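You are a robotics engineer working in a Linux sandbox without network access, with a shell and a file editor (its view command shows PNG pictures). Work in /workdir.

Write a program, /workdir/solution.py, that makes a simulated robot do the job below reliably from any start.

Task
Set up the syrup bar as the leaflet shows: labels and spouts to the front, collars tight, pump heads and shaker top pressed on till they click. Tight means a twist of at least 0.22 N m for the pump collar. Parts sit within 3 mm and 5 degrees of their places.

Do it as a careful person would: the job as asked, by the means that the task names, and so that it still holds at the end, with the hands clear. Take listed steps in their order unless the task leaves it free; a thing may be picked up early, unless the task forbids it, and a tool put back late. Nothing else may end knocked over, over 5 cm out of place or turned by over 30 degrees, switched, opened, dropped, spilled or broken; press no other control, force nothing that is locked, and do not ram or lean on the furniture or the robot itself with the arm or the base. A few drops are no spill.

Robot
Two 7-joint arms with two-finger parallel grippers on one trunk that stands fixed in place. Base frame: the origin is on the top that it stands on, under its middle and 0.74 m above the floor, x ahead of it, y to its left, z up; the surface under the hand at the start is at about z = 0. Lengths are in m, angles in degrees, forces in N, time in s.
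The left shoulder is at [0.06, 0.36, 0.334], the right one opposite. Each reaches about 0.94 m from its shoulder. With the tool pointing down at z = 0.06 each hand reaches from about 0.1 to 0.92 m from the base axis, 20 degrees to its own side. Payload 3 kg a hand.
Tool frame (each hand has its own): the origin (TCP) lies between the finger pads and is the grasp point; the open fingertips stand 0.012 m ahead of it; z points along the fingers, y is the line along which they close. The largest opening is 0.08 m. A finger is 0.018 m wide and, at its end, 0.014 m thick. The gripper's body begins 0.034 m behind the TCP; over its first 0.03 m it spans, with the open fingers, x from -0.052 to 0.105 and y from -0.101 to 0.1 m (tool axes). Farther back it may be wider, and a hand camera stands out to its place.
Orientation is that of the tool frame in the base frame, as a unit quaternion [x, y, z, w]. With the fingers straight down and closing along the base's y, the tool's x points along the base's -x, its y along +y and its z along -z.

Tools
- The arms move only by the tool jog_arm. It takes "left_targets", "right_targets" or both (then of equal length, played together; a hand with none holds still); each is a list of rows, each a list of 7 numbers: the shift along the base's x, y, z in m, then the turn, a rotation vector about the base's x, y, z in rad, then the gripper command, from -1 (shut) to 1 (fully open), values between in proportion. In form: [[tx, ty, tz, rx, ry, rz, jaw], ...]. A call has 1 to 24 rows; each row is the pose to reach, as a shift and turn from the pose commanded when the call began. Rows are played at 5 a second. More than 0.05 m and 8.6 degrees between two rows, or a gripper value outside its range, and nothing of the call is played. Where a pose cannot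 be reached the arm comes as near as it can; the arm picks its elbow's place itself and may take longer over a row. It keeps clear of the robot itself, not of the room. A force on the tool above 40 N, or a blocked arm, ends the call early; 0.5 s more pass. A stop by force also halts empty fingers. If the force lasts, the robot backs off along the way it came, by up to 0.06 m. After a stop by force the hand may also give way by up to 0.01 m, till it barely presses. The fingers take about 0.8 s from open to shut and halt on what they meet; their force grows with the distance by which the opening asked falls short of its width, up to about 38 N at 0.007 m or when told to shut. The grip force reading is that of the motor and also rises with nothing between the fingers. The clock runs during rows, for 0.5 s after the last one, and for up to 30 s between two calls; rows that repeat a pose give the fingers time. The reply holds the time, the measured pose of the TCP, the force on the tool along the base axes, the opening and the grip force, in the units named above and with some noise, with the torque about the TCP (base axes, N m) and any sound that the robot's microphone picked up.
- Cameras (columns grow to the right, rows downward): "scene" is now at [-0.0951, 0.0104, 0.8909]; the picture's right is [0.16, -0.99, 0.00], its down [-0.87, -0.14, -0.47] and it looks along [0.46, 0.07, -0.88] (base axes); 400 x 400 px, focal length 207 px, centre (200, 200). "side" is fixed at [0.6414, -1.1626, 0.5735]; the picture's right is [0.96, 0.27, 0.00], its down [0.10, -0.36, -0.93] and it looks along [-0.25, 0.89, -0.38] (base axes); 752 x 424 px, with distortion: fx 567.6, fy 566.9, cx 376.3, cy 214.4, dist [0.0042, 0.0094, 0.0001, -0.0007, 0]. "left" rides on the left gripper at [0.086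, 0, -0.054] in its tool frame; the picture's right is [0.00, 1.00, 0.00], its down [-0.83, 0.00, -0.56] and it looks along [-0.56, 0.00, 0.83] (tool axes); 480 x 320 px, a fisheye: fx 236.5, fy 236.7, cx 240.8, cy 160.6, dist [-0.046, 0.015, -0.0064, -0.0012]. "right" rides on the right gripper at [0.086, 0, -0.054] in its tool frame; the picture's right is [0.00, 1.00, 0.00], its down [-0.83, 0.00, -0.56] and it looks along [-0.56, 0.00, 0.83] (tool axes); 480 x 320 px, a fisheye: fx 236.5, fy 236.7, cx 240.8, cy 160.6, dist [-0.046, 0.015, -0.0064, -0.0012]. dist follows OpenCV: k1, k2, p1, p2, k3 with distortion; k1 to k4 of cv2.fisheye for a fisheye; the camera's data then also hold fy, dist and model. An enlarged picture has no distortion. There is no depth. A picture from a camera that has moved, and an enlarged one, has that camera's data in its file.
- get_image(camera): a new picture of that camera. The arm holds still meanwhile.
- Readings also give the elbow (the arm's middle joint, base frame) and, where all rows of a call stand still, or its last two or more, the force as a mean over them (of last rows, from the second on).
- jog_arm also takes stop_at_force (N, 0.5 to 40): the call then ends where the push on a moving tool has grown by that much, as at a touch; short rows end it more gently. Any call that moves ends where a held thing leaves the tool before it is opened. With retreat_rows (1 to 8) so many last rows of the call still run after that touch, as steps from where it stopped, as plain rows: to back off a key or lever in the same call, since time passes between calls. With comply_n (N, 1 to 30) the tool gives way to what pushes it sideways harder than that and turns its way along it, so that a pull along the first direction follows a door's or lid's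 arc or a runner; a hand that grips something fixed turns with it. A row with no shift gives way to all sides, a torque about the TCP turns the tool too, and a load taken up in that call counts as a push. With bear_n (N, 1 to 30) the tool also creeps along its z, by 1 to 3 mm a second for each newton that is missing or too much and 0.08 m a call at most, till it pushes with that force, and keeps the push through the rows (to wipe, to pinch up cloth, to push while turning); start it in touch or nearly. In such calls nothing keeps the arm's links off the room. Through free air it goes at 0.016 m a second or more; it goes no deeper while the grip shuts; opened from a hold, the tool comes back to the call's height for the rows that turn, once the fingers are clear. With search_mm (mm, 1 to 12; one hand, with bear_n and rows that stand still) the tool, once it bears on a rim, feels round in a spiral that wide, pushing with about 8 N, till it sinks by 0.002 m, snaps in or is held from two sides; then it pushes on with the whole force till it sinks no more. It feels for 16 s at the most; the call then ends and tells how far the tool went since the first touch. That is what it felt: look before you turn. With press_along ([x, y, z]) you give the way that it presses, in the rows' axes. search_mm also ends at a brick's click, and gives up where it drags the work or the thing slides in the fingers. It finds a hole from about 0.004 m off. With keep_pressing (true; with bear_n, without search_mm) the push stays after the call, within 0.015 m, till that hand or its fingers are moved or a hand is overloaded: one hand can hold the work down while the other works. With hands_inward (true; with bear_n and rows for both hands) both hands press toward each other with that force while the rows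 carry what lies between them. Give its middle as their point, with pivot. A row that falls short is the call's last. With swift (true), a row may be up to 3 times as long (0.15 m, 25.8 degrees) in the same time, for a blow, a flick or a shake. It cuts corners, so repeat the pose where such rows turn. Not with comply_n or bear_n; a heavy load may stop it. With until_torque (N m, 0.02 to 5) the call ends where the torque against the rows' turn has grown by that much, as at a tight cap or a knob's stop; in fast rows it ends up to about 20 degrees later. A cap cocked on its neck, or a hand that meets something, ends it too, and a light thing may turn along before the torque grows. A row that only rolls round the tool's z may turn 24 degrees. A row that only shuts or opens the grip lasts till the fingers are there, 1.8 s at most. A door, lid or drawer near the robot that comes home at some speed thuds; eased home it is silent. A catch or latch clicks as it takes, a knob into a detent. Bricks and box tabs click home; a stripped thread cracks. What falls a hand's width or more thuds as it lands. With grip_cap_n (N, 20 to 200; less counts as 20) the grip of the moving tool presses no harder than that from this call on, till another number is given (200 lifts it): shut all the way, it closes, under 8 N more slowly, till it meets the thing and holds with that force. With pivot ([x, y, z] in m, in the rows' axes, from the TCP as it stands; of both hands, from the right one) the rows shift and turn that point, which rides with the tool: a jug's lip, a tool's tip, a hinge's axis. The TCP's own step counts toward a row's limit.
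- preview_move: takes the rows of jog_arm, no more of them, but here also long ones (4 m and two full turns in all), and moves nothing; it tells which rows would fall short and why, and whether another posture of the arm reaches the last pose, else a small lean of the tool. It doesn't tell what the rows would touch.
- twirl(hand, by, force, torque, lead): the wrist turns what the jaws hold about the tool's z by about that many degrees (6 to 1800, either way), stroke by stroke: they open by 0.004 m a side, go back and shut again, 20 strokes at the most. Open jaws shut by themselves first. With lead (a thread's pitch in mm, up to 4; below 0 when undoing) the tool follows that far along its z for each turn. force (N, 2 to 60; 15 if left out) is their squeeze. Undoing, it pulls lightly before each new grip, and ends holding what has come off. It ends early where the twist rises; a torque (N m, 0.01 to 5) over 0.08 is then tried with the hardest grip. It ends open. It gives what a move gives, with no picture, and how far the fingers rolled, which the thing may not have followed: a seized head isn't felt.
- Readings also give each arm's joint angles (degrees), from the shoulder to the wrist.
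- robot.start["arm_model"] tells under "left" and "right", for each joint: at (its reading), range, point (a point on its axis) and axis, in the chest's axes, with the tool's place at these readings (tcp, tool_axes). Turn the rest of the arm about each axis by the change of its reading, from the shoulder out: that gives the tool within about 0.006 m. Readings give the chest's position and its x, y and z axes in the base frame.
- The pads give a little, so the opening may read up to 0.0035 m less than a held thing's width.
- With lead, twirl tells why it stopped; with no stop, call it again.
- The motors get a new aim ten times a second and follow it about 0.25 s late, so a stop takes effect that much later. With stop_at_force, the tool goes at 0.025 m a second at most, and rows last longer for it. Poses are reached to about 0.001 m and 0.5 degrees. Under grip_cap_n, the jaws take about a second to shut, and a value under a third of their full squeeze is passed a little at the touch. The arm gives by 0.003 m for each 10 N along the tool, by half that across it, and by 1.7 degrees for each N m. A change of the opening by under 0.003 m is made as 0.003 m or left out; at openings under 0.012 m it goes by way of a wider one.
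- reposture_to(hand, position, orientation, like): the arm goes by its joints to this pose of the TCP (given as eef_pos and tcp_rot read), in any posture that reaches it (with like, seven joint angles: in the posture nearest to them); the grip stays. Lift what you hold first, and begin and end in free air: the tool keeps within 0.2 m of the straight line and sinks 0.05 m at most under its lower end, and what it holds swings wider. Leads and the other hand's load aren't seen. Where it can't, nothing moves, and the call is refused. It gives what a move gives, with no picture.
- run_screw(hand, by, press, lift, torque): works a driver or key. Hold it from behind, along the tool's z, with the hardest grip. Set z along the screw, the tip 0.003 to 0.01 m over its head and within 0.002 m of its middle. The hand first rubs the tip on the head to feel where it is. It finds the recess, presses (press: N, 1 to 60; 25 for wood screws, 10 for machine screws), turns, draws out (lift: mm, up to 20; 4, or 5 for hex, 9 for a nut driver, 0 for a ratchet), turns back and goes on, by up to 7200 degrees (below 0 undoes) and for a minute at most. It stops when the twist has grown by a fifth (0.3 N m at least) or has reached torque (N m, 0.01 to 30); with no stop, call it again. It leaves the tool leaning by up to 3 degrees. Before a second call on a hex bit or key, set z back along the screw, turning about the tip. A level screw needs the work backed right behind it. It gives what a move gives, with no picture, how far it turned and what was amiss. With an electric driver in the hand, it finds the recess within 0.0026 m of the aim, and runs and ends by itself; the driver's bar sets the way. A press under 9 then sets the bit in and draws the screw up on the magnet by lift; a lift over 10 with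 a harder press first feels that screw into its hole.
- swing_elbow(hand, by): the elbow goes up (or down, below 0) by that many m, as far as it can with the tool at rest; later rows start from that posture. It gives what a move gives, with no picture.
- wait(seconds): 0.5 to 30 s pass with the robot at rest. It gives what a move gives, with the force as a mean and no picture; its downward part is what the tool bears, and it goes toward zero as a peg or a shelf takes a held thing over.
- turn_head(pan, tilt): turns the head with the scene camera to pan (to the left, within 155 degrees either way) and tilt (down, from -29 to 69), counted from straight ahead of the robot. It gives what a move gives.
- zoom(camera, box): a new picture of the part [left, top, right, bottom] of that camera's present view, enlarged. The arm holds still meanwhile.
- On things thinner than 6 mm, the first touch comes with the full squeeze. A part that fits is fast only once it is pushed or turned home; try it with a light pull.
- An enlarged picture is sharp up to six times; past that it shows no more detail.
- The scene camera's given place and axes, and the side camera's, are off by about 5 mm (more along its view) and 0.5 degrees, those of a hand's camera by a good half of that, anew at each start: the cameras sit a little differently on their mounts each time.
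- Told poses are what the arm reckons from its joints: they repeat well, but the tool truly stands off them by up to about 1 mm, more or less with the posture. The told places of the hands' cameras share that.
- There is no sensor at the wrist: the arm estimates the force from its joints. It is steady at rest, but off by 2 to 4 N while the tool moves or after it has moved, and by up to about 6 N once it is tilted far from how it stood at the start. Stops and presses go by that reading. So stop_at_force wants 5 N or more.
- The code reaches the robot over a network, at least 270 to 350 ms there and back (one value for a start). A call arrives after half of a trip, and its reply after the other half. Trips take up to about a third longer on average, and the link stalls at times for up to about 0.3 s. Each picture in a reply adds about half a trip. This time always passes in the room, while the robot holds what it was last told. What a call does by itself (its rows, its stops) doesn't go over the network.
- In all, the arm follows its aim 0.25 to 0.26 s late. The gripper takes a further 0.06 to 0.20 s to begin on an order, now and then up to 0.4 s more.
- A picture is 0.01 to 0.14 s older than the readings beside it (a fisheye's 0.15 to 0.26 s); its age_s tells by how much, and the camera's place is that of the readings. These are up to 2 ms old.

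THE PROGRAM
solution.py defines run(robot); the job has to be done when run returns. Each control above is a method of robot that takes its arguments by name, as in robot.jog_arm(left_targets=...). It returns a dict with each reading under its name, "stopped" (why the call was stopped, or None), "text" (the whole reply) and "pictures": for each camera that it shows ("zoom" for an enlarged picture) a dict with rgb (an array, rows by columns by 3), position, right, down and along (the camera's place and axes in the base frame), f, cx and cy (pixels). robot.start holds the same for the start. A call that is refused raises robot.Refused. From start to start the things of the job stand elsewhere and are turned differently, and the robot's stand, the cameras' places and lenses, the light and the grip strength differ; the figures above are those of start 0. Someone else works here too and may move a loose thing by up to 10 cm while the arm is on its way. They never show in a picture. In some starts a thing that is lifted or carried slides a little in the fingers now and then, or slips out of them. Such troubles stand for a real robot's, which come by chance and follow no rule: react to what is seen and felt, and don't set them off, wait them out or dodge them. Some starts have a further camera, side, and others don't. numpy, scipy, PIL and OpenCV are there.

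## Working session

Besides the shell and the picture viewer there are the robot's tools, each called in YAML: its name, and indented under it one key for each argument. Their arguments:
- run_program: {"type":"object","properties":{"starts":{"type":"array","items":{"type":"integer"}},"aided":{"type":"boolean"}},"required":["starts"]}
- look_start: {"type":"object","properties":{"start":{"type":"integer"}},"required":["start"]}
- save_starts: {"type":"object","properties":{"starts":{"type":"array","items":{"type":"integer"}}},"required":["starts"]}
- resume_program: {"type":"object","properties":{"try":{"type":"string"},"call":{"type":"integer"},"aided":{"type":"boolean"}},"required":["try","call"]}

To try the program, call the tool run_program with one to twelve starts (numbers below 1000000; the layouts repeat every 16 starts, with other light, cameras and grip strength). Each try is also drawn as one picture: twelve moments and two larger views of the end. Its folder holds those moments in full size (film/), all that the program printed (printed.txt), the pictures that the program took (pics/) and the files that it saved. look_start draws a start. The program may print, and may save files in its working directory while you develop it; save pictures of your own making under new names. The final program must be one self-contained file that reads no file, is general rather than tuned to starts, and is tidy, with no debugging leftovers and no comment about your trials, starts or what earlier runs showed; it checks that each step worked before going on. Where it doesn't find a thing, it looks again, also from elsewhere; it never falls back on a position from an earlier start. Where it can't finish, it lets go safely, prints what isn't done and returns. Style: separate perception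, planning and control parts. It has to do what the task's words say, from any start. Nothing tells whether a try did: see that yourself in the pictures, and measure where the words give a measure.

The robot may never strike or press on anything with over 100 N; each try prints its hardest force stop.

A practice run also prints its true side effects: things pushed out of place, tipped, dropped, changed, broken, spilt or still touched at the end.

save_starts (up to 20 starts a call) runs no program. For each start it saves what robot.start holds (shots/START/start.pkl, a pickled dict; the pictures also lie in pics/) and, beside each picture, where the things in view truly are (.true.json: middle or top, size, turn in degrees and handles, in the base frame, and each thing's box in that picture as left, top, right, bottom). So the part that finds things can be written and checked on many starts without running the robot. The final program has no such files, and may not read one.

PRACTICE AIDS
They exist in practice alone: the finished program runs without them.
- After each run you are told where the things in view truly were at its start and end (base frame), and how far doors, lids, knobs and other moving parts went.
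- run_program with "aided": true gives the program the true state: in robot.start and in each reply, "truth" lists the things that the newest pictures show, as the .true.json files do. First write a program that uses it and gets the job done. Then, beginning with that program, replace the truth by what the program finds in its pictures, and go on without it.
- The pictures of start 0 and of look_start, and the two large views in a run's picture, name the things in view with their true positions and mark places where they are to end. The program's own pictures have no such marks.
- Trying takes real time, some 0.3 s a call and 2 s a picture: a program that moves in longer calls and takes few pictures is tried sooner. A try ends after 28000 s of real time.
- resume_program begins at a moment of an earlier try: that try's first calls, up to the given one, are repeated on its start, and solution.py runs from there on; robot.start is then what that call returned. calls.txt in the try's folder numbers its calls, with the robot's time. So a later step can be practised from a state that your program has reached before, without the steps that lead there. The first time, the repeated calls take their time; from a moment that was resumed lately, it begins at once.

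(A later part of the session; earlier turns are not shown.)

run_program:
  starts: [184,185,186,187,190,191,197,198,205,195]
  aided: true

```text
start 184: the program ran to its end; ended at 1576 s after 598 calls; force stops 0; side effects: none; picture: runs/041_start184/film.png
truly, at the start (base frame, m): syrup stand middle [0.414, 0.186, 0.022], turned -88.0 degrees; drip trough middle [0.205, 0.177, 0.01], turned 53.0 degrees; cake batter syrup flask middle [0.176, 0.468, 0.068], turned -122.0 degrees; pump middle [0.433, -0.099, 0.084], turned -93.0 degrees; chocolate syrup flask middle [0.356, 0.484, 0.068], turned -156.0 degrees; pump middle [0.431, -0.151, 0.084], turned -93.0 degrees; raspberry syrup flask middle [0.63, 0.452, 0.068], turned 32.0 degrees; pump middle [0.428, -0.203, 0.084], turned -93.0 degrees; mint syrup flask middle [0.528, 0.452, 0.068], turned 110.0 degrees; pump middle [0.426, -0.255, 0.084], turned -93.0 degrees; sprinkle shaker middle [0.375, 0.628, 0.034], turned -87.0 degrees; pump collar middle [0.151, -0.005, 0.009], turned -55.0 degrees; pump head middle [0.347, -0.102, 0.011], turned 13.0 degrees; pump collar middle [0.185, -0.084, 0.009], turned -36.0 degrees; pump head middle [0.345, -0.194, 0.011], turned -9.0 degrees; pump collar middle [0.137, -0.208, 0.009], turned -126.0 degrees
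truly, at the end (base frame, m): syrup stand middle [0.414, 0.186, 0.022], turned -88.0 degrees; drip trough middle [0.379, 0.223, 0.026], turned -88.0 degrees; cake batter syrup flask middle [0.434, 0.339, 0.084], turned -86.0 degrees; pump middle [0.434, 0.339, 0.113], turned -88.0 degrees; chocolate syrup flask middle [0.437, 0.263, 0.084], turned -87.0 degrees; pump middle [0.437, 0.263, 0.113], turned -27.0 degrees; raspberry syrup flask middle [0.439, 0.187, 0.084], turned -87.0 degrees; pump middle [0.439, 0.188, 0.113], turned -60.0 degrees; mint syrup flask middle [0.442, 0.111, 0.084], turned -87.0 degrees; pump middle [0.442, 0.112, 0.113], turned -57.0 degrees; sprinkle shaker middle [0.444, 0.035, 0.05], turned 65.0 degrees; pump collar middle [0.434, 0.339, 0.147], turned 83.0 degrees; pump head middle [0.418, 0.187, 0.191], turned -87.0 degrees; pump collar middle [0.437, 0.263, 0.147], turned -12.0 degrees; pump head middle [0.421, 0.111, 0.191], turned -88.0 degrees; pump collar middle [0.442, 0.111, 0.147], turned -104.0 degrees
The syrup bar is set up.

start 185: the program ran to its end; ended at 1479 s after 628 calls; force stops 0; side effects: none; picture: runs/041_start185/film.png
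truly, at the start (base frame, m): syrup stand middle [0.422, -0.047, 0.022], turned -95.0 degrees; drip trough middle [0.189, 0.004, 0.01], turned -136.0 degrees; cake batter syrup flask middle [0.187, 0.348, 0.068], turned -8.0 degrees; pump middle [0.48, -0.364, 0.084], turned -116.0 degrees; chocolate syrup flask middle [0.507, 0.201, 0.068], turned 85.0 degrees; pump middle [0.458, -0.41, 0.084], turned -116.0 degrees; raspberry syrup flask middle [0.485, 0.35, 0.068], turned 156.0 degrees; pump middle [0.435, -0.457, 0.084], turned -116.0 degrees; mint syrup flask middle [0.395, 0.287, 0.068], turned 138.0 degrees; pump middle [0.413, -0.504, 0.084], turned -116.0 degrees; sprinkle shaker middle [0.379, 0.421, 0.034], turned 52.0 degrees; pump collar middle [0.145, -0.218, 0.009], turned 96.0 degrees; pump head middle [0.333, -0.298, 0.011], turned 4.0 degrees; pump collar middle [0.192, -0.291, 0.009], turned -72.0 degrees; pump head middle [0.336, -0.402, 0.011], turned 2.0 degrees; pump collar middle [0.234, -0.404, 0.009], turned -103.0 degrees
truly, at the end (base frame, m): syrup stand middle [0.422, -0.047, 0.022], turned -95.0 degrees; drip trough middle [0.392, -0.006, 0.026], turned 85.0 degrees; cake batter syrup flask middle [0.46, 0.103, 0.084], turned -94.0 degrees; pump middle [0.46, 0.103, 0.113], turned -95.0 degrees; chocolate syrup flask middle [0.454, 0.027, 0.084], turned -95.0 degrees; pump middle [0.454, 0.027, 0.113], turned -65.0 degrees; raspberry syrup flask middle [0.448, -0.05, 0.084], turned -95.0 degrees; pump middle [0.447, -0.05, 0.113], turned -95.0 degrees; mint syrup flask middle [0.442, -0.124, 0.084], turned -94.0 degrees; pump middle [0.442, -0.124, 0.113], turned -63.0 degrees; sprinkle shaker middle [0.435, -0.201, 0.05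], turned 77.0 degrees; pump collar middle [0.46, 0.103, 0.147], turned 108.0 degrees; pump head middle [0.427, -0.048, 0.191], turned -95.0 degrees; pump collar middle [0.448, -0.05, 0.147], turned -118.0 degrees; pump head middle [0.421, -0.123, 0.191], turned -94.0 degrees; pump collar middle [0.442, -0.124, 0.147], turned -149.0 degrees
The syrup bar is set up.

start 186: the program ran to its end; ended at 1730 s after 638 calls; force stops 0; side effects: none; picture: runs/041_start186/film.png
truly, at the start (base frame, m): syrup stand middle [0.458, 0.037, 0.022], turned -92.0 degrees; drip trough middle [0.259, 0.094, 0.01], turned -105.0 degrees; cake batter syrup flask middle [0.512, 0.362, 0.068], turned 174.0 degrees; pump middle [0.532, -0.245, 0.084], turned -119.0 degrees; chocolate syrup flask middle [0.079, 0.177, 0.068], turned -5.0 degrees; pump middle [0.507, -0.29, 0.084], turned -119.0 degrees; raspberry syrup flask middle [0.231, 0.532, 0.068], turned -90.0 degrees; pump middle [0.482, -0.336, 0.084], turned -119.0 degrees; mint syrup flask middle [0.416, 0.416, 0.068], turned -146.0 degrees; pump middle [0.456, -0.381, 0.084], turned -119.0 degrees; sprinkle shaker middle [0.447, 0.499, 0.034], turned 43.0 degrees; pump collar middle [0.25, -0.192, 0.009], turned -105.0 degrees; pump head middle [0.335, -0.135, 0.011], turned -3.0 degrees; pump collar middle [0.16, -0.136, 0.009], turned -84.0 degrees; pump head middle [0.33, -0.265, 0.011], turned 8.0 degrees; pump collar middle [0.121, -0.248, 0.009], turned 109.0 degrees
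truly, at the end (base frame, m): syrup stand middle [0.458, 0.037, 0.022], turned -92.0 degrees; drip trough middle [0.427, 0.076, 0.026], turned -92.0 degrees; cake batter syrup flask middle [0.49, 0.188, 0.084], turned -93.0 degrees; pump middle [0.49, 0.189, 0.113], turned -92.0 degrees; chocolate syrup flask middle [0.487, 0.112, 0.084], turned -94.0 degrees; pump middle [0.487, 0.113, 0.113], turned -95.0 degrees; raspberry syrup flask middle [0.484, 0.036, 0.084], turned -92.0 degrees; pump middle [0.485, 0.036, 0.113], turned -78.0 degrees; mint syrup flask middle [0.481, -0.04, 0.084], turned -91.0 degrees; pump middle [0.481, -0.04, 0.113], turned -92.0 degrees; sprinkle shaker middle [0.477, -0.115, 0.05], turned 11.0 degrees; pump collar middle [0.49, 0.188, 0.147], turned -59.0 degrees; pump head middle [0.466, 0.113, 0.191], turned -92.0 degrees; pump collar middle [0.487, 0.112, 0.147], turned -10.0 degrees; pump head middle [0.464, 0.037, 0.191], turned -93.0 degrees; pump collar middle [0.481, -0.04, 0.147], turned 94.0 degrees
The syrup bar is set up.

start 187: the program ran to its end; ended at 1404 s after 584 calls; force stops 0; side effects: none; picture: runs/041_start187/film.png
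truly, at the start (base frame, m): syrup stand middle [0.397, -0.128, 0.022], turned -90.0 degrees; drip trough middle [0.213, -0.107, 0.01], turned -85.0 degrees; cake batter syrup flask middle [0.448, 0.121, 0.068], turned 172.0 degrees; pump middle [0.47, -0.422, 0.084], turned -88.0 degrees; chocolate syrup flask middle [0.498, 0.208, 0.068], turned -7.0 degrees; pump middle [0.473, -0.474, 0.084], turned -88.0 degrees; raspberry syrup flask middle [0.044, 0.152, 0.068], turned 91.0 degrees; pump middle [0.475, -0.526, 0.084], turned -88.0 degrees; mint syrup flask middle [0.122, -0.082, 0.068], turned 25.0 degrees; pump middle [0.477, -0.578, 0.084], turned -88.0 degrees; sprinkle shaker middle [0.337, 0.173, 0.034], turned -111.0 degrees; pump collar middle [0.217, -0.366, 0.009], turned -93.0 degrees; pump head middle [0.381, -0.379, 0.011], turned -10.0 degrees; pump collar middle [0.316, -0.378, 0.009], turned -162.0 degrees; pump head middle [0.328, -0.512, 0.011], turned 85.0 degrees; pump collar middle [0.226, -0.482, 0.009], turned -87.0 degrees
truly, at the end (base frame, m): syrup stand middle [0.397, -0.128, 0.022], turned -90.0 degrees; drip trough middle [0.363, -0.091, 0.026], turned 90.0 degrees; cake batter syrup flask middle [0.423, 0.025, 0.084], turned -90.0 degrees; pump middle [0.423, 0.025, 0.113], turned -30.0 degrees; chocolate syrup flask middle [0.423, -0.052, 0.084], turned -89.0 degrees; pump middle [0.423, -0.052, 0.113], turned -58.0 degrees; raspberry syrup flask middle [0.423, -0.128, 0.084], turned -89.0 degrees; pump middle [0.423, -0.128, 0.113], turned -28.0 degrees; mint syrup flask middle [0.423, -0.204, 0.084], turned -88.0 degrees; pump middle [0.422, -0.204, 0.113], turned -28.0 degrees; sprinkle shaker middle [0.422, -0.28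, 0.05], turned -171.0 degrees; pump collar middle [0.423, -0.128, 0.147], turned -137.0 degrees; pump head middle [0.402, -0.052, 0.191], turned -89.0 degrees; pump collar middle [0.423, 0.025, 0.147], turned -86.0 degrees; pump head middle [0.402, -0.129, 0.191], turned -90.0 degrees; pump collar middle [0.423, -0.204, 0.147], turned -9.0 degrees
The syrup bar is set up.

start 190: the program ran to its end; ended at 1500 s after 619 calls; force stops 0; side effects: none; picture: runs/041_start190/film.png
truly, at the start (base frame, m): syrup stand middle [0.378, -0.075, 0.022], turned -90.0 degrees; drip trough middle [0.251, -0.058, 0.01], turned -88.0 degrees; cake batter syrup flask middle [0.495, -0.035, 0.068], turned 30.0 degrees; pump middle [0.443, -0.345, 0.084], turned -96.0 degrees; chocolate syrup flask middle [0.492, 0.285, 0.068], turned 163.0 degrees; pump middle [0.437, -0.397, 0.084], turned -96.0 degrees; raspberry syrup flask middle [0.432, 0.184, 0.068], turned 113.0 degrees; pump middle [0.432, -0.448, 0.084], turned -96.0 degrees; mint syrup flask middle [0.165, 0.008, 0.068], turned -1.0 degrees; pump middle [0.426, -0.5, 0.084], turned -96.0 degrees; sprinkle shaker middle [0.332, 0.301, 0.034], turned -86.0 degrees; pump collar middle [0.275, -0.254, 0.009], turned -105.0 degrees; pump head middle [0.334, -0.321, 0.011], turned 1.0 degrees; pump collar middle [0.272, -0.408, 0.009], turned -68.0 degrees; pump head middle [0.204, -0.397, 0.011], turned -7.0 degrees; pump collar middle [0.234, -0.495, 0.009], turned -83.0 degrees
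truly, at the end (base frame, m): syrup stand middle [0.378, -0.075, 0.022], turned -90.0 degrees; drip trough middle [0.345, -0.037, 0.026], turned -90.0 degrees; cake batter syrup flask middle [0.405, 0.077, 0.084], turned -89.0 degrees; pump middle [0.405, 0.076, 0.113], turned -62.0 degrees; chocolate syrup flask middle [0.405, 0.0, 0.084], turned -90.0 degrees; pump middle [0.404, 0.0, 0.113], turned -60.0 degrees; raspberry syrup flask middle [0.403, -0.075, 0.084], turned -90.0 degrees; pump middle [0.403, -0.075, 0.113], turned -61.0 degrees; mint syrup flask middle [0.403, -0.151, 0.084], turned -89.0 degrees; pump middle [0.403, -0.151, 0.113], turned -30.0 degrees; sprinkle shaker middle [0.402, -0.227, 0.05], turned -86.0 degrees; pump collar middle [0.405, 0.077, 0.147], turned -54.0 degrees; pump head middle [0.384, 0.0, 0.191], turned -90.0 degrees; pump collar middle [0.403, -0.075, 0.147], turned -139.0 degrees; pump head middle [0.383, -0.151, 0.191], turned -90.0 degrees; pump collar middle [0.403, -0.151, 0.147], turned 27.0 degrees
The syrup bar is set up.

start 191: the program ran to its end; ended at 1424 s after 604 calls; force stops 0; side effects: none; picture: runs/041_start191/film.png
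truly, at the start (base frame, m): syrup stand middle [0.407, 0.092, 0.022], turned -82.0 degrees; drip trough middle [0.275, 0.081, 0.01], turned -93.0 degrees; cake batter syrup flask middle [0.62, 0.497, 0.068], turned 163.0 degrees; pump middle [0.528, -0.222, 0.084], turned -87.0 degrees; chocolate syrup flask middle [0.145, 0.198, 0.068], turned 92.0 degrees; pump middle [0.53, -0.273, 0.084], turned -87.0 degrees; raspberry syrup flask middle [0.354, 0.567, 0.068], turned -9.0 degrees; pump middle [0.532, -0.325, 0.084], turned -87.0 degrees; mint syrup flask middle [0.461, 0.391, 0.068], turned 84.0 degrees; pump middle [0.535, -0.377, 0.084], turned -87.0 degrees; sprinkle shaker middle [0.341, 0.388, 0.034], turned -135.0 degrees; pump collar middle [0.245, -0.128, 0.009], turned -78.0 degrees; pump head middle [0.345, -0.184, 0.011], turned 6.0 degrees; pump collar middle [0.247, -0.202, 0.009], turned -101.0 degrees; pump head middle [0.435, -0.285, 0.011], turned -47.0 degrees; pump collar middle [0.185, -0.278, 0.009], turned -93.0 degrees
truly, at the end (base frame, m): syrup stand middle [0.407, 0.092, 0.022], turned -82.0 degrees; drip trough middle [0.369, 0.126, 0.026], turned -82.0 degrees; cake batter syrup flask middle [0.41, 0.246, 0.084], turned -82.0 degrees; pump middle [0.41, 0.246, 0.113], turned 37.0 degrees; chocolate syrup flask middle [0.42, 0.171, 0.084], turned -82.0 degrees; pump middle [0.42, 0.17, 0.113], turned -23.0 degrees; raspberry syrup flask middle [0.432, 0.096, 0.084], turned -80.0 degrees; pump middle [0.432, 0.097, 0.113], turned -22.0 degrees; mint syrup flask middle [0.443, 0.021, 0.084], turned -83.0 degrees; pump middle [0.443, 0.021, 0.113], turned -24.0 degrees; sprinkle shaker middle [0.453, -0.054, 0.05], turned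 172.0 degrees; pump collar middle [0.41, 0.246, 0.147], turned -23.0 degrees; pump head middle [0.4, 0.168, 0.191], turned -82.0 degrees; pump collar middle [0.42, 0.171, 0.147], turned -72.0 degrees; pump head middle [0.412, 0.094, 0.191], turned -82.0 degrees; pump collar middle [0.443, 0.021, 0.147], turned -180.0 degrees
The syrup bar is set up.

start 197: the program ran to its end; ended at 1470 s after 620 calls; force stops 0; side effects: none; picture: runs/041_start197/film.png
truly, at the start (base frame, m): syrup stand middle [0.38, -0.05, 0.022], turned -89.0 degrees; drip trough middle [0.508, 0.027, 0.01], turned -99.0 degrees; cake batter syrup flask middle [0.436, 0.244, 0.068], turned -175.0 degrees; pump middle [0.482, -0.354, 0.084], turned -105.0 degrees; chocolate syrup flask middle [0.506, 0.471, 0.068], turned 173.0 degrees; pump middle [0.468, -0.405, 0.084], turned -105.0 degrees; raspberry syrup flask middle [0.498, 0.348, 0.068], turned -135.0 degrees; pump middle [0.455, -0.455, 0.084], turned -105.0 degrees; mint syrup flask middle [0.208, 0.011, 0.068], turned 123.0 degrees; pump middle [0.442, -0.505, 0.084], turned -105.0 degrees; sprinkle shaker middle [0.23, 0.412, 0.034], turned -48.0 degrees; pump collar middle [0.168, -0.248, 0.009], turned 109.0 degrees; pump head middle [0.328, -0.306, 0.011], turned -11.0 degrees; pump collar middle [0.227, -0.219, 0.009], turned -91.0 degrees; pump head middle [0.349, -0.401, 0.011], turned -20.0 degrees; pump collar middle [0.232, -0.449, 0.009], turned -94.0 degrees
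truly, at the end (base frame, m): syrup stand middle [0.38, -0.05, 0.022], turned -89.0 degrees; drip trough middle [0.347, -0.013, 0.026], turned -89.0 degrees; cake batter syrup flask middle [0.404, 0.103, 0.084], turned -88.0 degrees; pump middle [0.404, 0.103, 0.113], turned -21.0 degrees; chocolate syrup flask middle [0.404, 0.026, 0.084], turned -88.0 degrees; pump middle [0.404, 0.026, 0.113], turned -63.0 degrees; raspberry syrup flask middle [0.405, -0.049, 0.084], turned -90.0 degrees; pump middle [0.405, -0.049, 0.113], turned -60.0 degrees; mint syrup flask middle [0.406, -0.125, 0.084], turned -88.0 degrees; pump middle [0.406, -0.125, 0.113], turned -58.0 degrees; sprinkle shaker middle [0.407, -0.202, 0.05], turned -47.0 degrees; pump collar middle [0.404, 0.026, 0.147], turned 37.0 degrees; pump head middle [0.384, 0.026, 0.191], turned -89.0 degrees; pump collar middle [0.404, 0.103, 0.147], turned -55.0 degrees; pump head middle [0.385, -0.049, 0.191], turned -90.0 degrees; pump collar middle [0.405, -0.049, 0.147], turned 42.0 degrees
The syrup bar is set up.

start 198: the program ran to its end; ended at 1451 s after 588 calls; force stops 0; side effects: none; picture: runs/041_start198/film.png
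truly, at the start (base frame, m): syrup stand middle [0.367, -0.011, 0.022], turned -87.0 degrees; drip trough middle [0.174, -0.002, 0.01], turned 54.0 degrees; cake batter syrup flask middle [0.355, 0.255, 0.068], turned -160.0 degrees; pump middle [0.416, -0.355, 0.084], turned -62.0 degrees; chocolate syrup flask middle [0.583, 0.41, 0.068], turned -24.0 degrees; pump middle [0.441, -0.401, 0.084], turned -62.0 degrees; raspberry syrup flask middle [0.489, 0.021, 0.068], turned 53.0 degrees; pump middle [0.465, -0.447, 0.084], turned -62.0 degrees; mint syrup flask middle [0.513, 0.26, 0.068], turned -8.0 degrees; pump middle [0.49, -0.493, 0.084], turned -62.0 degrees; sprinkle shaker middle [0.346, 0.335, 0.034], turned -76.0 degrees; pump collar middle [0.136, -0.214, 0.009], turned 123.0 degrees; pump head middle [0.311, -0.269, 0.011], turned -3.0 degrees; pump collar middle [0.223, -0.34, 0.009], turned -136.0 degrees; pump head middle [0.328, -0.381, 0.011], turned -6.0 degrees; pump collar middle [0.227, -0.413, 0.009], turned -62.0 degrees
truly, at the end (base frame, m): syrup stand middle [0.367, -0.011, 0.022], turned -87.0 degrees; drip trough middle [0.331, 0.025, 0.026], turned 93.0 degrees; cake batter syrup flask middle [0.385, 0.142, 0.084], turned -89.0 degrees; pump middle [0.385, 0.142, 0.113], turned -149.0 degrees; chocolate syrup flask middle [0.388, 0.066, 0.084], turned -85.0 degrees; pump middle [0.388, 0.066, 0.113], turned -27.0 degrees; raspberry syrup flask middle [0.393, -0.011, 0.084], turned -87.0 degrees; pump middle [0.392, -0.011, 0.113], turned -26.0 degrees; mint syrup flask middle [0.397, -0.086, 0.084], turned -87.0 degrees; pump middle [0.396, -0.086, 0.113], turned -28.0 degrees; sprinkle shaker middle [0.399, -0.162, 0.05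], turned -133.0 degrees; pump collar middle [0.385, 0.142, 0.147], turned 85.0 degrees; pump head middle [0.372, -0.012, 0.191], turned -87.0 degrees; pump collar middle [0.388, 0.066, 0.147], turned -146.0 degrees; pump head middle [0.376, -0.087, 0.191], turned -86.0 degrees; pump collar middle [0.393, -0.011, 0.147], turned -101.0 degrees
The syrup bar is set up.

start 205: the program ran to its end; ended at 1649 s after 675 calls; force stops 0; side effects: none; picture: runs/041_start205/film.png
truly, at the start (base frame, m): syrup stand middle [0.384, -0.144, 0.022], turned -90.0 degrees; drip trough middle [0.244, -0.102, 0.01], turned 84.0 degrees; cake batter syrup flask middle [0.426, 0.194, 0.068], turned -33.0 degrees; pump middle [0.438, -0.415, 0.084], turned -88.0 degrees; chocolate syrup flask middle [0.052, 0.162, 0.068], turned 31.0 degrees; pump middle [0.44, -0.467, 0.084], turned -88.0 degrees; raspberry syrup flask middle [0.519, 0.207, 0.068], turned -117.0 degrees; pump middle [0.442, -0.519, 0.084], turned -88.0 degrees; mint syrup flask middle [0.502, -0.087, 0.068], turned -129.0 degrees; pump middle [0.444, -0.571, 0.084], turned -88.0 degrees; sprinkle shaker middle [0.405, 0.3, 0.034], turned -60.0 degrees; pump collar middle [0.225, -0.385, 0.009], turned -102.0 degrees; pump head middle [0.346, -0.401, 0.011], turned -26.0 degrees; pump collar middle [0.163, -0.431, 0.009], turned -101.0 degrees; pump head middle [0.334, -0.495, 0.011], turned -4.0 degrees; pump collar middle [0.232, -0.476, 0.009], turned -113.0 degrees
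truly, at the end (base frame, m): syrup stand middle [0.384, -0.144, 0.022], turned -90.0 degrees; drip trough middle [0.35, -0.106, 0.026], turned 91.0 degrees; cake batter syrup flask middle [0.408, 0.009, 0.084], turned -89.0 degrees; pump middle [0.408, 0.008, 0.113], turned -61.0 degrees; chocolate syrup flask middle [0.41, -0.067, 0.084], turned -89.0 degrees; pump middle [0.409, -0.068, 0.113], turned -31.0 degrees; raspberry syrup flask middle [0.41, -0.145, 0.084], turned -90.0 degrees; pump middle [0.41, -0.145, 0.113], turned -29.0 degrees; mint syrup flask middle [0.41, -0.22, 0.084], turned -91.0 degrees; pump middle [0.411, -0.219, 0.113], turned -29.0 degrees; sprinkle shaker middle [0.41, -0.297, 0.05], turned -96.0 degrees; pump collar middle [0.408, 0.009, 0.147], turned -177.0 degrees; pump head middle [0.389, -0.068, 0.191], turned -89.0 degrees; pump collar middle [0.41, -0.22, 0.147], turned 100.0 degrees; pump head middle [0.39, -0.144, 0.191], turned -91.0 degrees; pump collar middle [0.41, -0.067, 0.147], turned -40.0 degrees
The syrup bar is set up.

start 195: the program ran to its end; ended at 1511 s after 638 calls; force stops 0; side effects: none; picture: runs/041_start195/film.png
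truly, at the start (base frame, m): syrup stand middle [0.392, -0.154, 0.022], turned 90.0 degrees; drip trough middle [0.24, -0.112, 0.01], turned -93.0 degrees; cake batter syrup flask middle [0.362, 0.198, 0.068], turned -29.0 degrees; pump middle [0.49, -0.406, 0.084], turned -95.0 degrees; chocolate syrup flask middle [0.118, -0.083, 0.068], turned 83.0 degrees; pump middle [0.486, -0.458, 0.084], turned -95.0 degrees; raspberry syrup flask middle [0.466, 0.236, 0.068], turned 20.0 degrees; pump middle [0.481, -0.51, 0.084], turned -95.0 degrees; mint syrup flask middle [0.133, 0.005, 0.068], turned 171.0 degrees; pump middle [0.477, -0.562, 0.084], turned -95.0 degrees; sprinkle shaker middle [0.366, 0.34, 0.034], turned -82.0 degrees; pump collar middle [0.28, -0.384, 0.009], turned -101.0 degrees; pump head middle [0.403, -0.448, 0.011], turned -7.0 degrees; pump collar middle [0.188, -0.458, 0.009], turned -57.0 degrees; pump head middle [0.333, -0.483, 0.011], turned -121.0 degrees; pump collar middle [0.208, -0.534, 0.009], turned -98.0 degrees
truly, at the end (base frame, m): syrup stand middle [0.392, -0.154, 0.022], turned 90.0 degrees; drip trough middle [0.426, -0.193, 0.026], turned 91.0 degrees; cake batter syrup flask middle [0.367, -0.306, 0.084], turned 91.0 degrees; pump middle [0.367, -0.306, 0.113], turned -85.0 degrees; chocolate syrup flask middle [0.368, -0.23, 0.084], turned 91.0 degrees; pump middle [0.368, -0.23, 0.113], turned -51.0 degrees; raspberry syrup flask middle [0.366, -0.154, 0.084], turned 91.0 degrees; pump middle [0.366, -0.154, 0.113], turned -60.0 degrees; mint syrup flask middle [0.366, -0.078, 0.084], turned 89.0 degrees; pump middle [0.365, -0.078, 0.113], turned -31.0 degrees; sprinkle shaker middle [0.366, -0.002, 0.05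], turned 74.0 degrees; pump collar middle [0.367, -0.306, 0.147], turned -52.0 degrees; pump head middle [0.386, -0.078, 0.191], turned 90.0 degrees; pump collar middle [0.366, -0.154, 0.147], turned 53.0 degrees; pump head middle [0.388, -0.305, 0.191], turned 91.0 degrees; pump collar middle [0.366, -0.078, 0.147], turned 40.0 degrees
The syrup bar is set up.
```

```bash
cd /workdir; export OMP_NUM_THREADS=1; python3 dev/chk.py 041 2>&1 | cut -c1-60; for d in runs/041_*; do echo $d $(grep REAL $d/log.txt) refused $(grep -c REFUSED $d/log.txt); grep '!!' $d/log.txt | grep -v "is set up" | cut -c1-150; done;  python3 dev/chk.py 041 2>&1 | grep -o "bad fits.*"
```

```text
184 1575s worst 1.4mm 2deg snaps 5 tight 4 thuds 0 spiral 2 
185 1478s worst 1.6mm 1deg snaps 5 tight 4 thuds 0 spiral 1 
186 1729s worst 1.6mm 2deg snaps 5 tight 4 thuds 0 spiral 3 
187 1403s worst 1.2mm 2deg snaps 5 tight 4 thuds 0 spiral 0 
190 1499s worst 1.9mm 1deg snaps 5 tight 4 thuds 0 spiral 0 
191 1422s worst 1.9mm 2deg snaps 5 tight 4 thuds 0 spiral 0 
195 1510s worst 1.6mm 1deg snaps 5 tight 4 thuds 0 spiral 1 
197 1469s worst 1.4mm 1deg snaps 5 tight 4 thuds 0 spiral 0 
198 1450s worst 1.5mm 2deg snaps 5 tight 4 thuds 0 spiral 0 
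205 1648s worst 1.9mm 1deg snaps 5 tight 4 thuds 0 spiral 0 
runs/041_start184 REAL 1475 cpu 253 MB 435 refused 0
!! cake batter flask: the cake batter flask does not go in
!! cake batter flask: the cake batter flask does not go in
runs/041_start185 REAL 1441 cpu 262 MB 420 refused 0
!! drip trough: the hand did not get through
!! drip trough: the drip trough is not where it was
!! cake batter flask: the hand did not get through
runs/041_start186 REAL 1516 cpu 263 MB 424 refused 1
!! chocolate flask: the chocolate flask does not go in
!! chocolate flask: the chocolate flask does not go in
!! pump of the raspberry flask: the pump does not go in
runs/041_start187 REAL 1337 cpu 229 MB 406 refused 0
runs/041_start190 REAL 1480 cpu 280 MB 406 refused 0
!! pump of the cake batter flask: the pump is not where it was
!! shaker top: the shaker top is not where it was
runs/041_start191 REAL 1370 cpu 241 MB 428 refused 3
runs/041_start195 REAL 1517 cpu 275 MB 405 refused 0
!! drip trough: the hand did not get through
!! drip trough: the drip trough is not where it was
!! shaker top: the shaker top does not go in
runs/041_start197 REAL 1425 cpu 255 MB 414 refused 0
!! mint flask: the arm stopped on its way: stopped (left hand): the held thing left the tool; the commanded pose is now the measured one
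runs/041_start198 REAL 1383 cpu 243 MB 412 refused 0
runs/041_start205 REAL 1553 cpu 323 MB 406 refused 3
!! collar of the chocolate flask: the hand did not get through
!! collar of the chocolate flask: the pump collar is not where it was
!! sprinkle shaker: the hand did not get through
!! sprinkle shaker: the sprinkle shaker slipped in the fingers
bad fits #526 sure pump head 6.7 #530 sure pump head 7.8 #534 sure pump head 5.2
bad fits #328 in hand 21.2 #331 in hand 20.9
bad fits #123 aspberry flask 4.1
```

```bash
cd /workdir; n=$(grep -n '!! cake' runs/041_start184/log.txt | head -1 | cut -d: -f1); sed -n "$((n-24)),$((n+48))p" runs/041_start184/log.txt | grep -v "zoom {" | sed -E "s/ T \[[^]]*\]//; s/ q \[[^]]*\]//; s/the force on the tool changed.*/FORCE/; s/ t [0-9.]+ p/ p/; s/'//g; s/ +/ /g" | cut -c1-260
```

```text
#95 jog_arm l d=[ 0.3 0.2 -0.2] j=0.25 n=1 p [0.1758, 0.4678, 0.1312] F [1.5, 2.6, 3.8] w 0.0499 0.1 
#96 jog_arm l d=[0. 0. 0.] j=-1.00 n=1 p [0.1765, 0.4682, 0.1301] F [0.2, 2.5, 3.4] w 0.0278 33.6 
#97 jog_arm l d=[ 0. 0. 60.] j=-1.00 n=5 p [0.1754, 0.468, 0.1909] F [0.3, 1.5, -3.1] w 0.0278 33.9 
#98 reposture_to l p [0.1752, 0.4679, 0.3208] F [0.3, 3.1, -2.6] w 0.0278 34.1 dq 0 
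#99 reposture_to l p [0.4363, 0.3388, 0.2656] F [-0.7, 2.8, -1.3] w 0.0278 34.1 dq 3 
#100 reposture_to l p [0.4363, 0.3391, 0.2051] F [-1.7, 2.5, -1.1] w 0.0278 34.3 dq 2 
 #101 in hand 0.68 94 [ 1.3 0.1 -1.1] [-0.1 -0.1 -0.2] ERR [ 0. -0.1 0.1] yaw 0.0 tilt 0.4/0 | before ERR [ 0.4 -0.3 -1.6] yaw -0.1 tilt 0.2/0
 #101 measure stand 0.55 371 moved [ 0.8 0.7 -0. ] -0.2 ERR [ 3. 1.2 -0. ] yaw -0.4 tilt 0.0/0
#102 jog_arm l d=[ 1.6 0.7 -1.7] j=-1.00 n=1 p [0.4375, 0.3389, 0.2033] F [-0.6, 2.4, -0.5] w 0.0278 33.9 
#103 jog_arm {stop_at_force: 8} l d=[ 0. 0. -25.] j=-1.00 n=2 p [0.4376, 0.3391, 0.1789] F [0.0, 1.8, -1.4] w 0.0278 34.0 
 #104 in hand 0.69 90 [-0.3 -0.6 -0.7] [ 0.1 -0.1 0. ] ERR [-0.5 0. 1.1] yaw -0.4 tilt 0.1/0 | before ERR [-1.5 -0.3 0.9] yaw -0.4 tilt 0.1/0
 #104 measure stand 0.62 374 moved [ 0.2 -0.5 -0. ] 0.2 ERR [ 3.2 0.7 -0. ] yaw -0.2 tilt 0.0/0
#105 jog_arm l d=[-1.2 -0.8 -0.2] j=-1.00 n=1 p [0.4368, 0.3386, 0.1782] F [1.1, 2.1, -2.4] w 0.0278 33.9 
#106 jog_arm {stop_at_force: 8} l d=[ 0. 0. -2.] j=-1.00 n=1 p [0.4362, 0.3383, 0.1765] F [1.5, 2.2, -1.8] w 0.0278 34.4 
#107 jog_arm l d=[ 0.5 0.2 -0.1] j=-1.00 n=1 p [0.4373, 0.3391, 0.1766] F [0.0, 1.4, -1.9] w 0.0278 34.6 
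#108 jog_arm l d=[-0.2 -0.3 -0.2] j=-1.00 n=1 p [0.437, 0.3392, 0.1757] F [0.6, 1.6, -1.6] w 0.0278 33.5 
#109 jog_arm l d=[-0. -0.3 0.3] j=-1.00 n=1 p [0.4364, 0.3382, 0.176] F [0.4, 2.6, -1.8] w 0.0278 34.3 
#110 jog_arm l d=[0.4 0.3 0.2] j=-1.00 n=1 p [0.4374, 0.339, 0.1763] F [0.4, 1.9, -2.1] w 0.0278 34.3 
#111 jog_arm l d=[-0.2 -0.2 -0. ] j=-1.00 n=1 p [0.4369, 0.3385, 0.1766] F [0.8, 2.0, -2.2] w 0.0278 33.9 
#112 jog_arm {stop_at_force: 7} l d=[ 0. 0. -38.5] j=-1.00 n=20 p [0.4374, 0.3381, 0.1741] F [1.1, 2.3, -2.2] w 0.0278 34.2 stopped in row 4 (left hand): FORCE
#113 jog_arm {stop_at_force: 11} l d=[ 0. 0. -38.4] j=-1.00 n=20 p [0.4372, 0.338, 0.174] F [0.6, 2.9, -1.8] w 0.0278 34.3 stopped in row 3 (left hand): FORCE
#114 jog_arm {bear_n: 12, search_mm: 4, press_along: [0, 0, -1]} l d=[0. 0. 0.] j=-1.00 n=3 p [0.437, 0.3342, 0.174] F [2.1, 3.0, 2.0] w 0.0278 33.6 the left tool went since the first touch: [0.0, -0.0043, -0.0001]
!! cake batter flask: the cake batter flask does not go in
#115 jog_arm l d=[-0. 4.5 29.3] r1.2 j=-1.00 n=2 p [0.4361, 0.3383, 0.2018] F [0.4, 2.3, -2.7] w 0.0278 34.0 
#116 reposture_to l p [0.4366, 0.3386, 0.2629] F [0.9, 3.5, -0.2] w 0.0278 33.8 dq 1 
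#117 reposture_to l p [0.4366, 0.3387, 0.2031] F [0.6, 2.5, -0.3] w 0.0278 33.9 dq 1 
 #118 in hand 0.67 89 [-0. 0.7 -0.7] [ 2.1 -0. -1.5] ERR [-0.5 -0.8 0.8] yaw 0.3 tilt 0.5/3 | before ERR [-0.5 -1.5 0.3] yaw -2.2 tilt 0.1/3
 #118 measure stand 0.55 378 moved [-0.1 0.4 -0. ] -0.2 ERR [ 3.2 1.1 -0. ] yaw -0.4 tilt 0.0/0
#119 jog_arm l d=[ 1. -0.5 -0.5] r2.8 j=-1.00 n=1 p [0.4372, 0.3384, 0.2023] F [-0.7, 2.6, -0.7] w 0.0278 33.6 
#120 jog_arm {stop_at_force: 8} l d=[ 0. 0. -25.] j=-1.00 n=2 p [0.4375, 0.3384, 0.1779] F [0.6, 1.9, -0.2] w 0.0278 33.9 
 #121 in hand 0.74 94 [ 0.7 -0.3 1.3] [-0.6 -3. -0.2] ERR [0.5 0.4 0.4] yaw -0.6 tilt 2.8/2 | before ERR [-0.1 -1.2 0.6] yaw -0.3 tilt 0.2/2
 #121 measure stand 0.61 392 moved [ 0.1 -0.2 -0.1] 0.3 ERR [ 3.2 1. -0.1] yaw -0.2 tilt 0.0/0
#122 jog_arm l d=[-0.1 1.3 0.4] r3.1 j=-1.00 n=1 p [0.4379, 0.3396, 0.1788] F [-0.3, 0.8, -1.0] w 0.0278 34.0 
#123 jog_arm {stop_at_force: 8} l d=[ 0. 0. -2.] j=-1.00 n=1 p [0.4378, 0.3394, 0.1761] F [0.2, 2.0, -0.8] w 0.0278 34.0 
#124 jog_arm {stop_at_force: 7} l d=[ 0. 0. -38.2] j=-1.00 n=20 p [0.4375, 0.3389, 0.1743] F [0.4, 2.8, -0.5] w 0.0278 33.6 stopped in row 4 (left hand): FORCE
#125 jog_arm {stop_at_force: 11} l d=[ 0. 0. -38.8] j=-1.00 n=20 p [0.4373, 0.3391, 0.1743] F [1.1, 1.6, -0.3] w 0.0278 33.6 stopped in row 3 (left hand): FORCE
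#126 jog_arm {bear_n: 12, search_mm: 4, press_along: [0, 0, -1]} l d=[0. 0. 0.] j=-1.00 n=3 p [0.4426, 0.3394, 0.1738] F [-0.9, 3.8, 6.2] w 0.0276 34.0 the left tool went since the first touch: [0.0046, 0.0, -0.0004]
!! cake batter flask: the cake batter flask does not go in
#127 jog_arm l d=[-4.7 0.1 29.3] j=-1.00 n=2 p [0.4381, 0.3401, 0.2013] F [0.2, 2.8, -3.2] w 0.0276 34.1 
#128 reposture_to l p [0.4378, 0.3399, 0.2612] F [1.0, 2.6, -3.9] w 0.0276 33.4 dq 0 
#129 reposture_to l p [0.2394, 0.1079, 0.1889] F [2.8, 2.7, -1.3] w 0.0276 33.8 dq 6 
 #130 in hand 0.64 90 [-1. -1. 0.3] [ 2.3 -0. -3.3] ERR [-0.4 0.1 -0.7] yaw 0.1 tilt 1.1/0 | before ERR [-0.7 0.2 0.3] yaw -3.9 tilt 0.4/0
#131 jog_arm l d=[0.3 1. 0.9] r4.0 j=-1.00 n=1 p [0.2402, 0.1086, 0.19] F [2.5, 2.5, -1.8] w 0.0276 33.9 
 #132 TRUTH new place cake batter syrup flask [0.239, 0.108, 0.08] -180.0 1
#132 jog_arm {stop_at_force: 8} l d=[ 0. 0. -48.] j=-1.00 n=3 p [0.2399, 0.1089, 0.1419] F [2.1, 1.1, -1.2] w 0.0276 33.8 
 #133 TRUTH new place cake batter syrup flask [0.239, 0.108, 0.068] -180.0 1
#133 jog_arm {stop_at_force: 7} l d=[ 0. 0. -19.] j=-1.00 n=10 p [0.2396, 0.1089, 0.1306] F [1.5, 1.5, -2.3] w 0.0276 33.8 stopped in row 8 (left hand): FORCE
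#134 jog_arm l d=[0. 0. 0.] j=0.25 n=1 p [0.2396, 0.1089, 0.1306] F [1.5, 1.6, 1.4] w 0.0497 0.1 
#135 jog_arm l d=[ 42.9 -30.1 46.4] j=0.25 n=4 p [0.2829, 0.0792, 0.1775] F [1.5, 2.0, 0.9] w 0.0497 0.0 
#136 reposture_to l p [0.2482, 0.0928, 0.1976] F [2.4, 1.6, 0.2] w 0.0497 0.0 dq 0 
#137 jog_arm l d=[0. 0. 0.] j=0.25 n=1 p [0.2483, 0.0928, 0.1976] F [2.3, 1.2, 0.7] w 0.0497 0.0 
 #138 measure cake batter flask 0.51 163 moved [-0.8 -1.5 0.2] 0.5 ERR [ 0.2 -0.1 -0.3] yaw -0.5 tilt 0.0/0
#139 jog_arm l d=[ -3.3 3. -19.3] j=0.25 n=1 p [0.2441, 0.0957, 0.1778] F [0.7, 1.0, 2.3] w 0.0497 0.0 
#140 jog_arm {stop_at_force: 10} l d=[ -6.6 11.2 -48.3] j=0.25 n=3 p [0.2377, 0.1071, 0.1299] F [2.4, 0.8, 2.5] w 0.0497 0.0 
 #141 measure cake batter flask 0.62 205 moved [-0.4 -0.8 0.3] 0.0 ERR [-0.2 -1. -0.2] yaw -0.5 tilt 0.1/0
#142 jog_arm l d=[ 0. -0.6 0. ] j=0.25 n=1 p [0.2376, 0.106, 0.1301] F [2.2, 1.6, 2.6] w 0.0497 0.0 
#143 jog_arm l d=[0. 0. 0.] j=-1.00 n=1 p [0.2377, 0.1061, 0.1301] F [2.9, 2.4, 2.9] w 0.0278 33.9 
#144 jog_arm l d=[ 0. 0. 60.] j=-1.00 n=5 p [0.2375, 0.1066, 0.1895] F [2.3, 1.5, -4.9] w 0.0278 33.6 
#145 reposture_to l p [0.4378, 0.3402, 0.2644] F [0.9, 0.9, -3.0] w 0.0278 33.5 dq 0 
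#146 reposture_to l p [0.4381, 0.3396, 0.2045] F [1.9, 1.7, -1.8] w 0.0278 33.4 dq 0 
 #147 in hand 0.65 182 [ 0.7 -0.3 0.1] [-0. 0.1 -0.3] ERR [0.4 0.2 1. ] yaw 0.0 tilt 0.2/0 | before ERR [1. 0.8 0.9] yaw -0.3 tilt 0.0/0
 #147 measure stand 0.72 618 moved [-4. -0.5 -0.1] 0.2 ERR [-0.8 0.5 -0.1] yaw 0.1 tilt 0.0/0
#148 jog_arm l d=[-4.2 0.3 -0.1] j=-1.00 n=1 p [0.4339, 0.3403, 0.2039] F [2.3, 1.6, -2.2] w 0.0278 33.8 
#149 jog_arm {stop_at_force: 8} l d=[ 0. 0. -25.] j=-1.00 n=2 p [0.4339, 0.34, 0.1786] F [1.2, 2.3, -1.1] w 0.0278 33.6 
```

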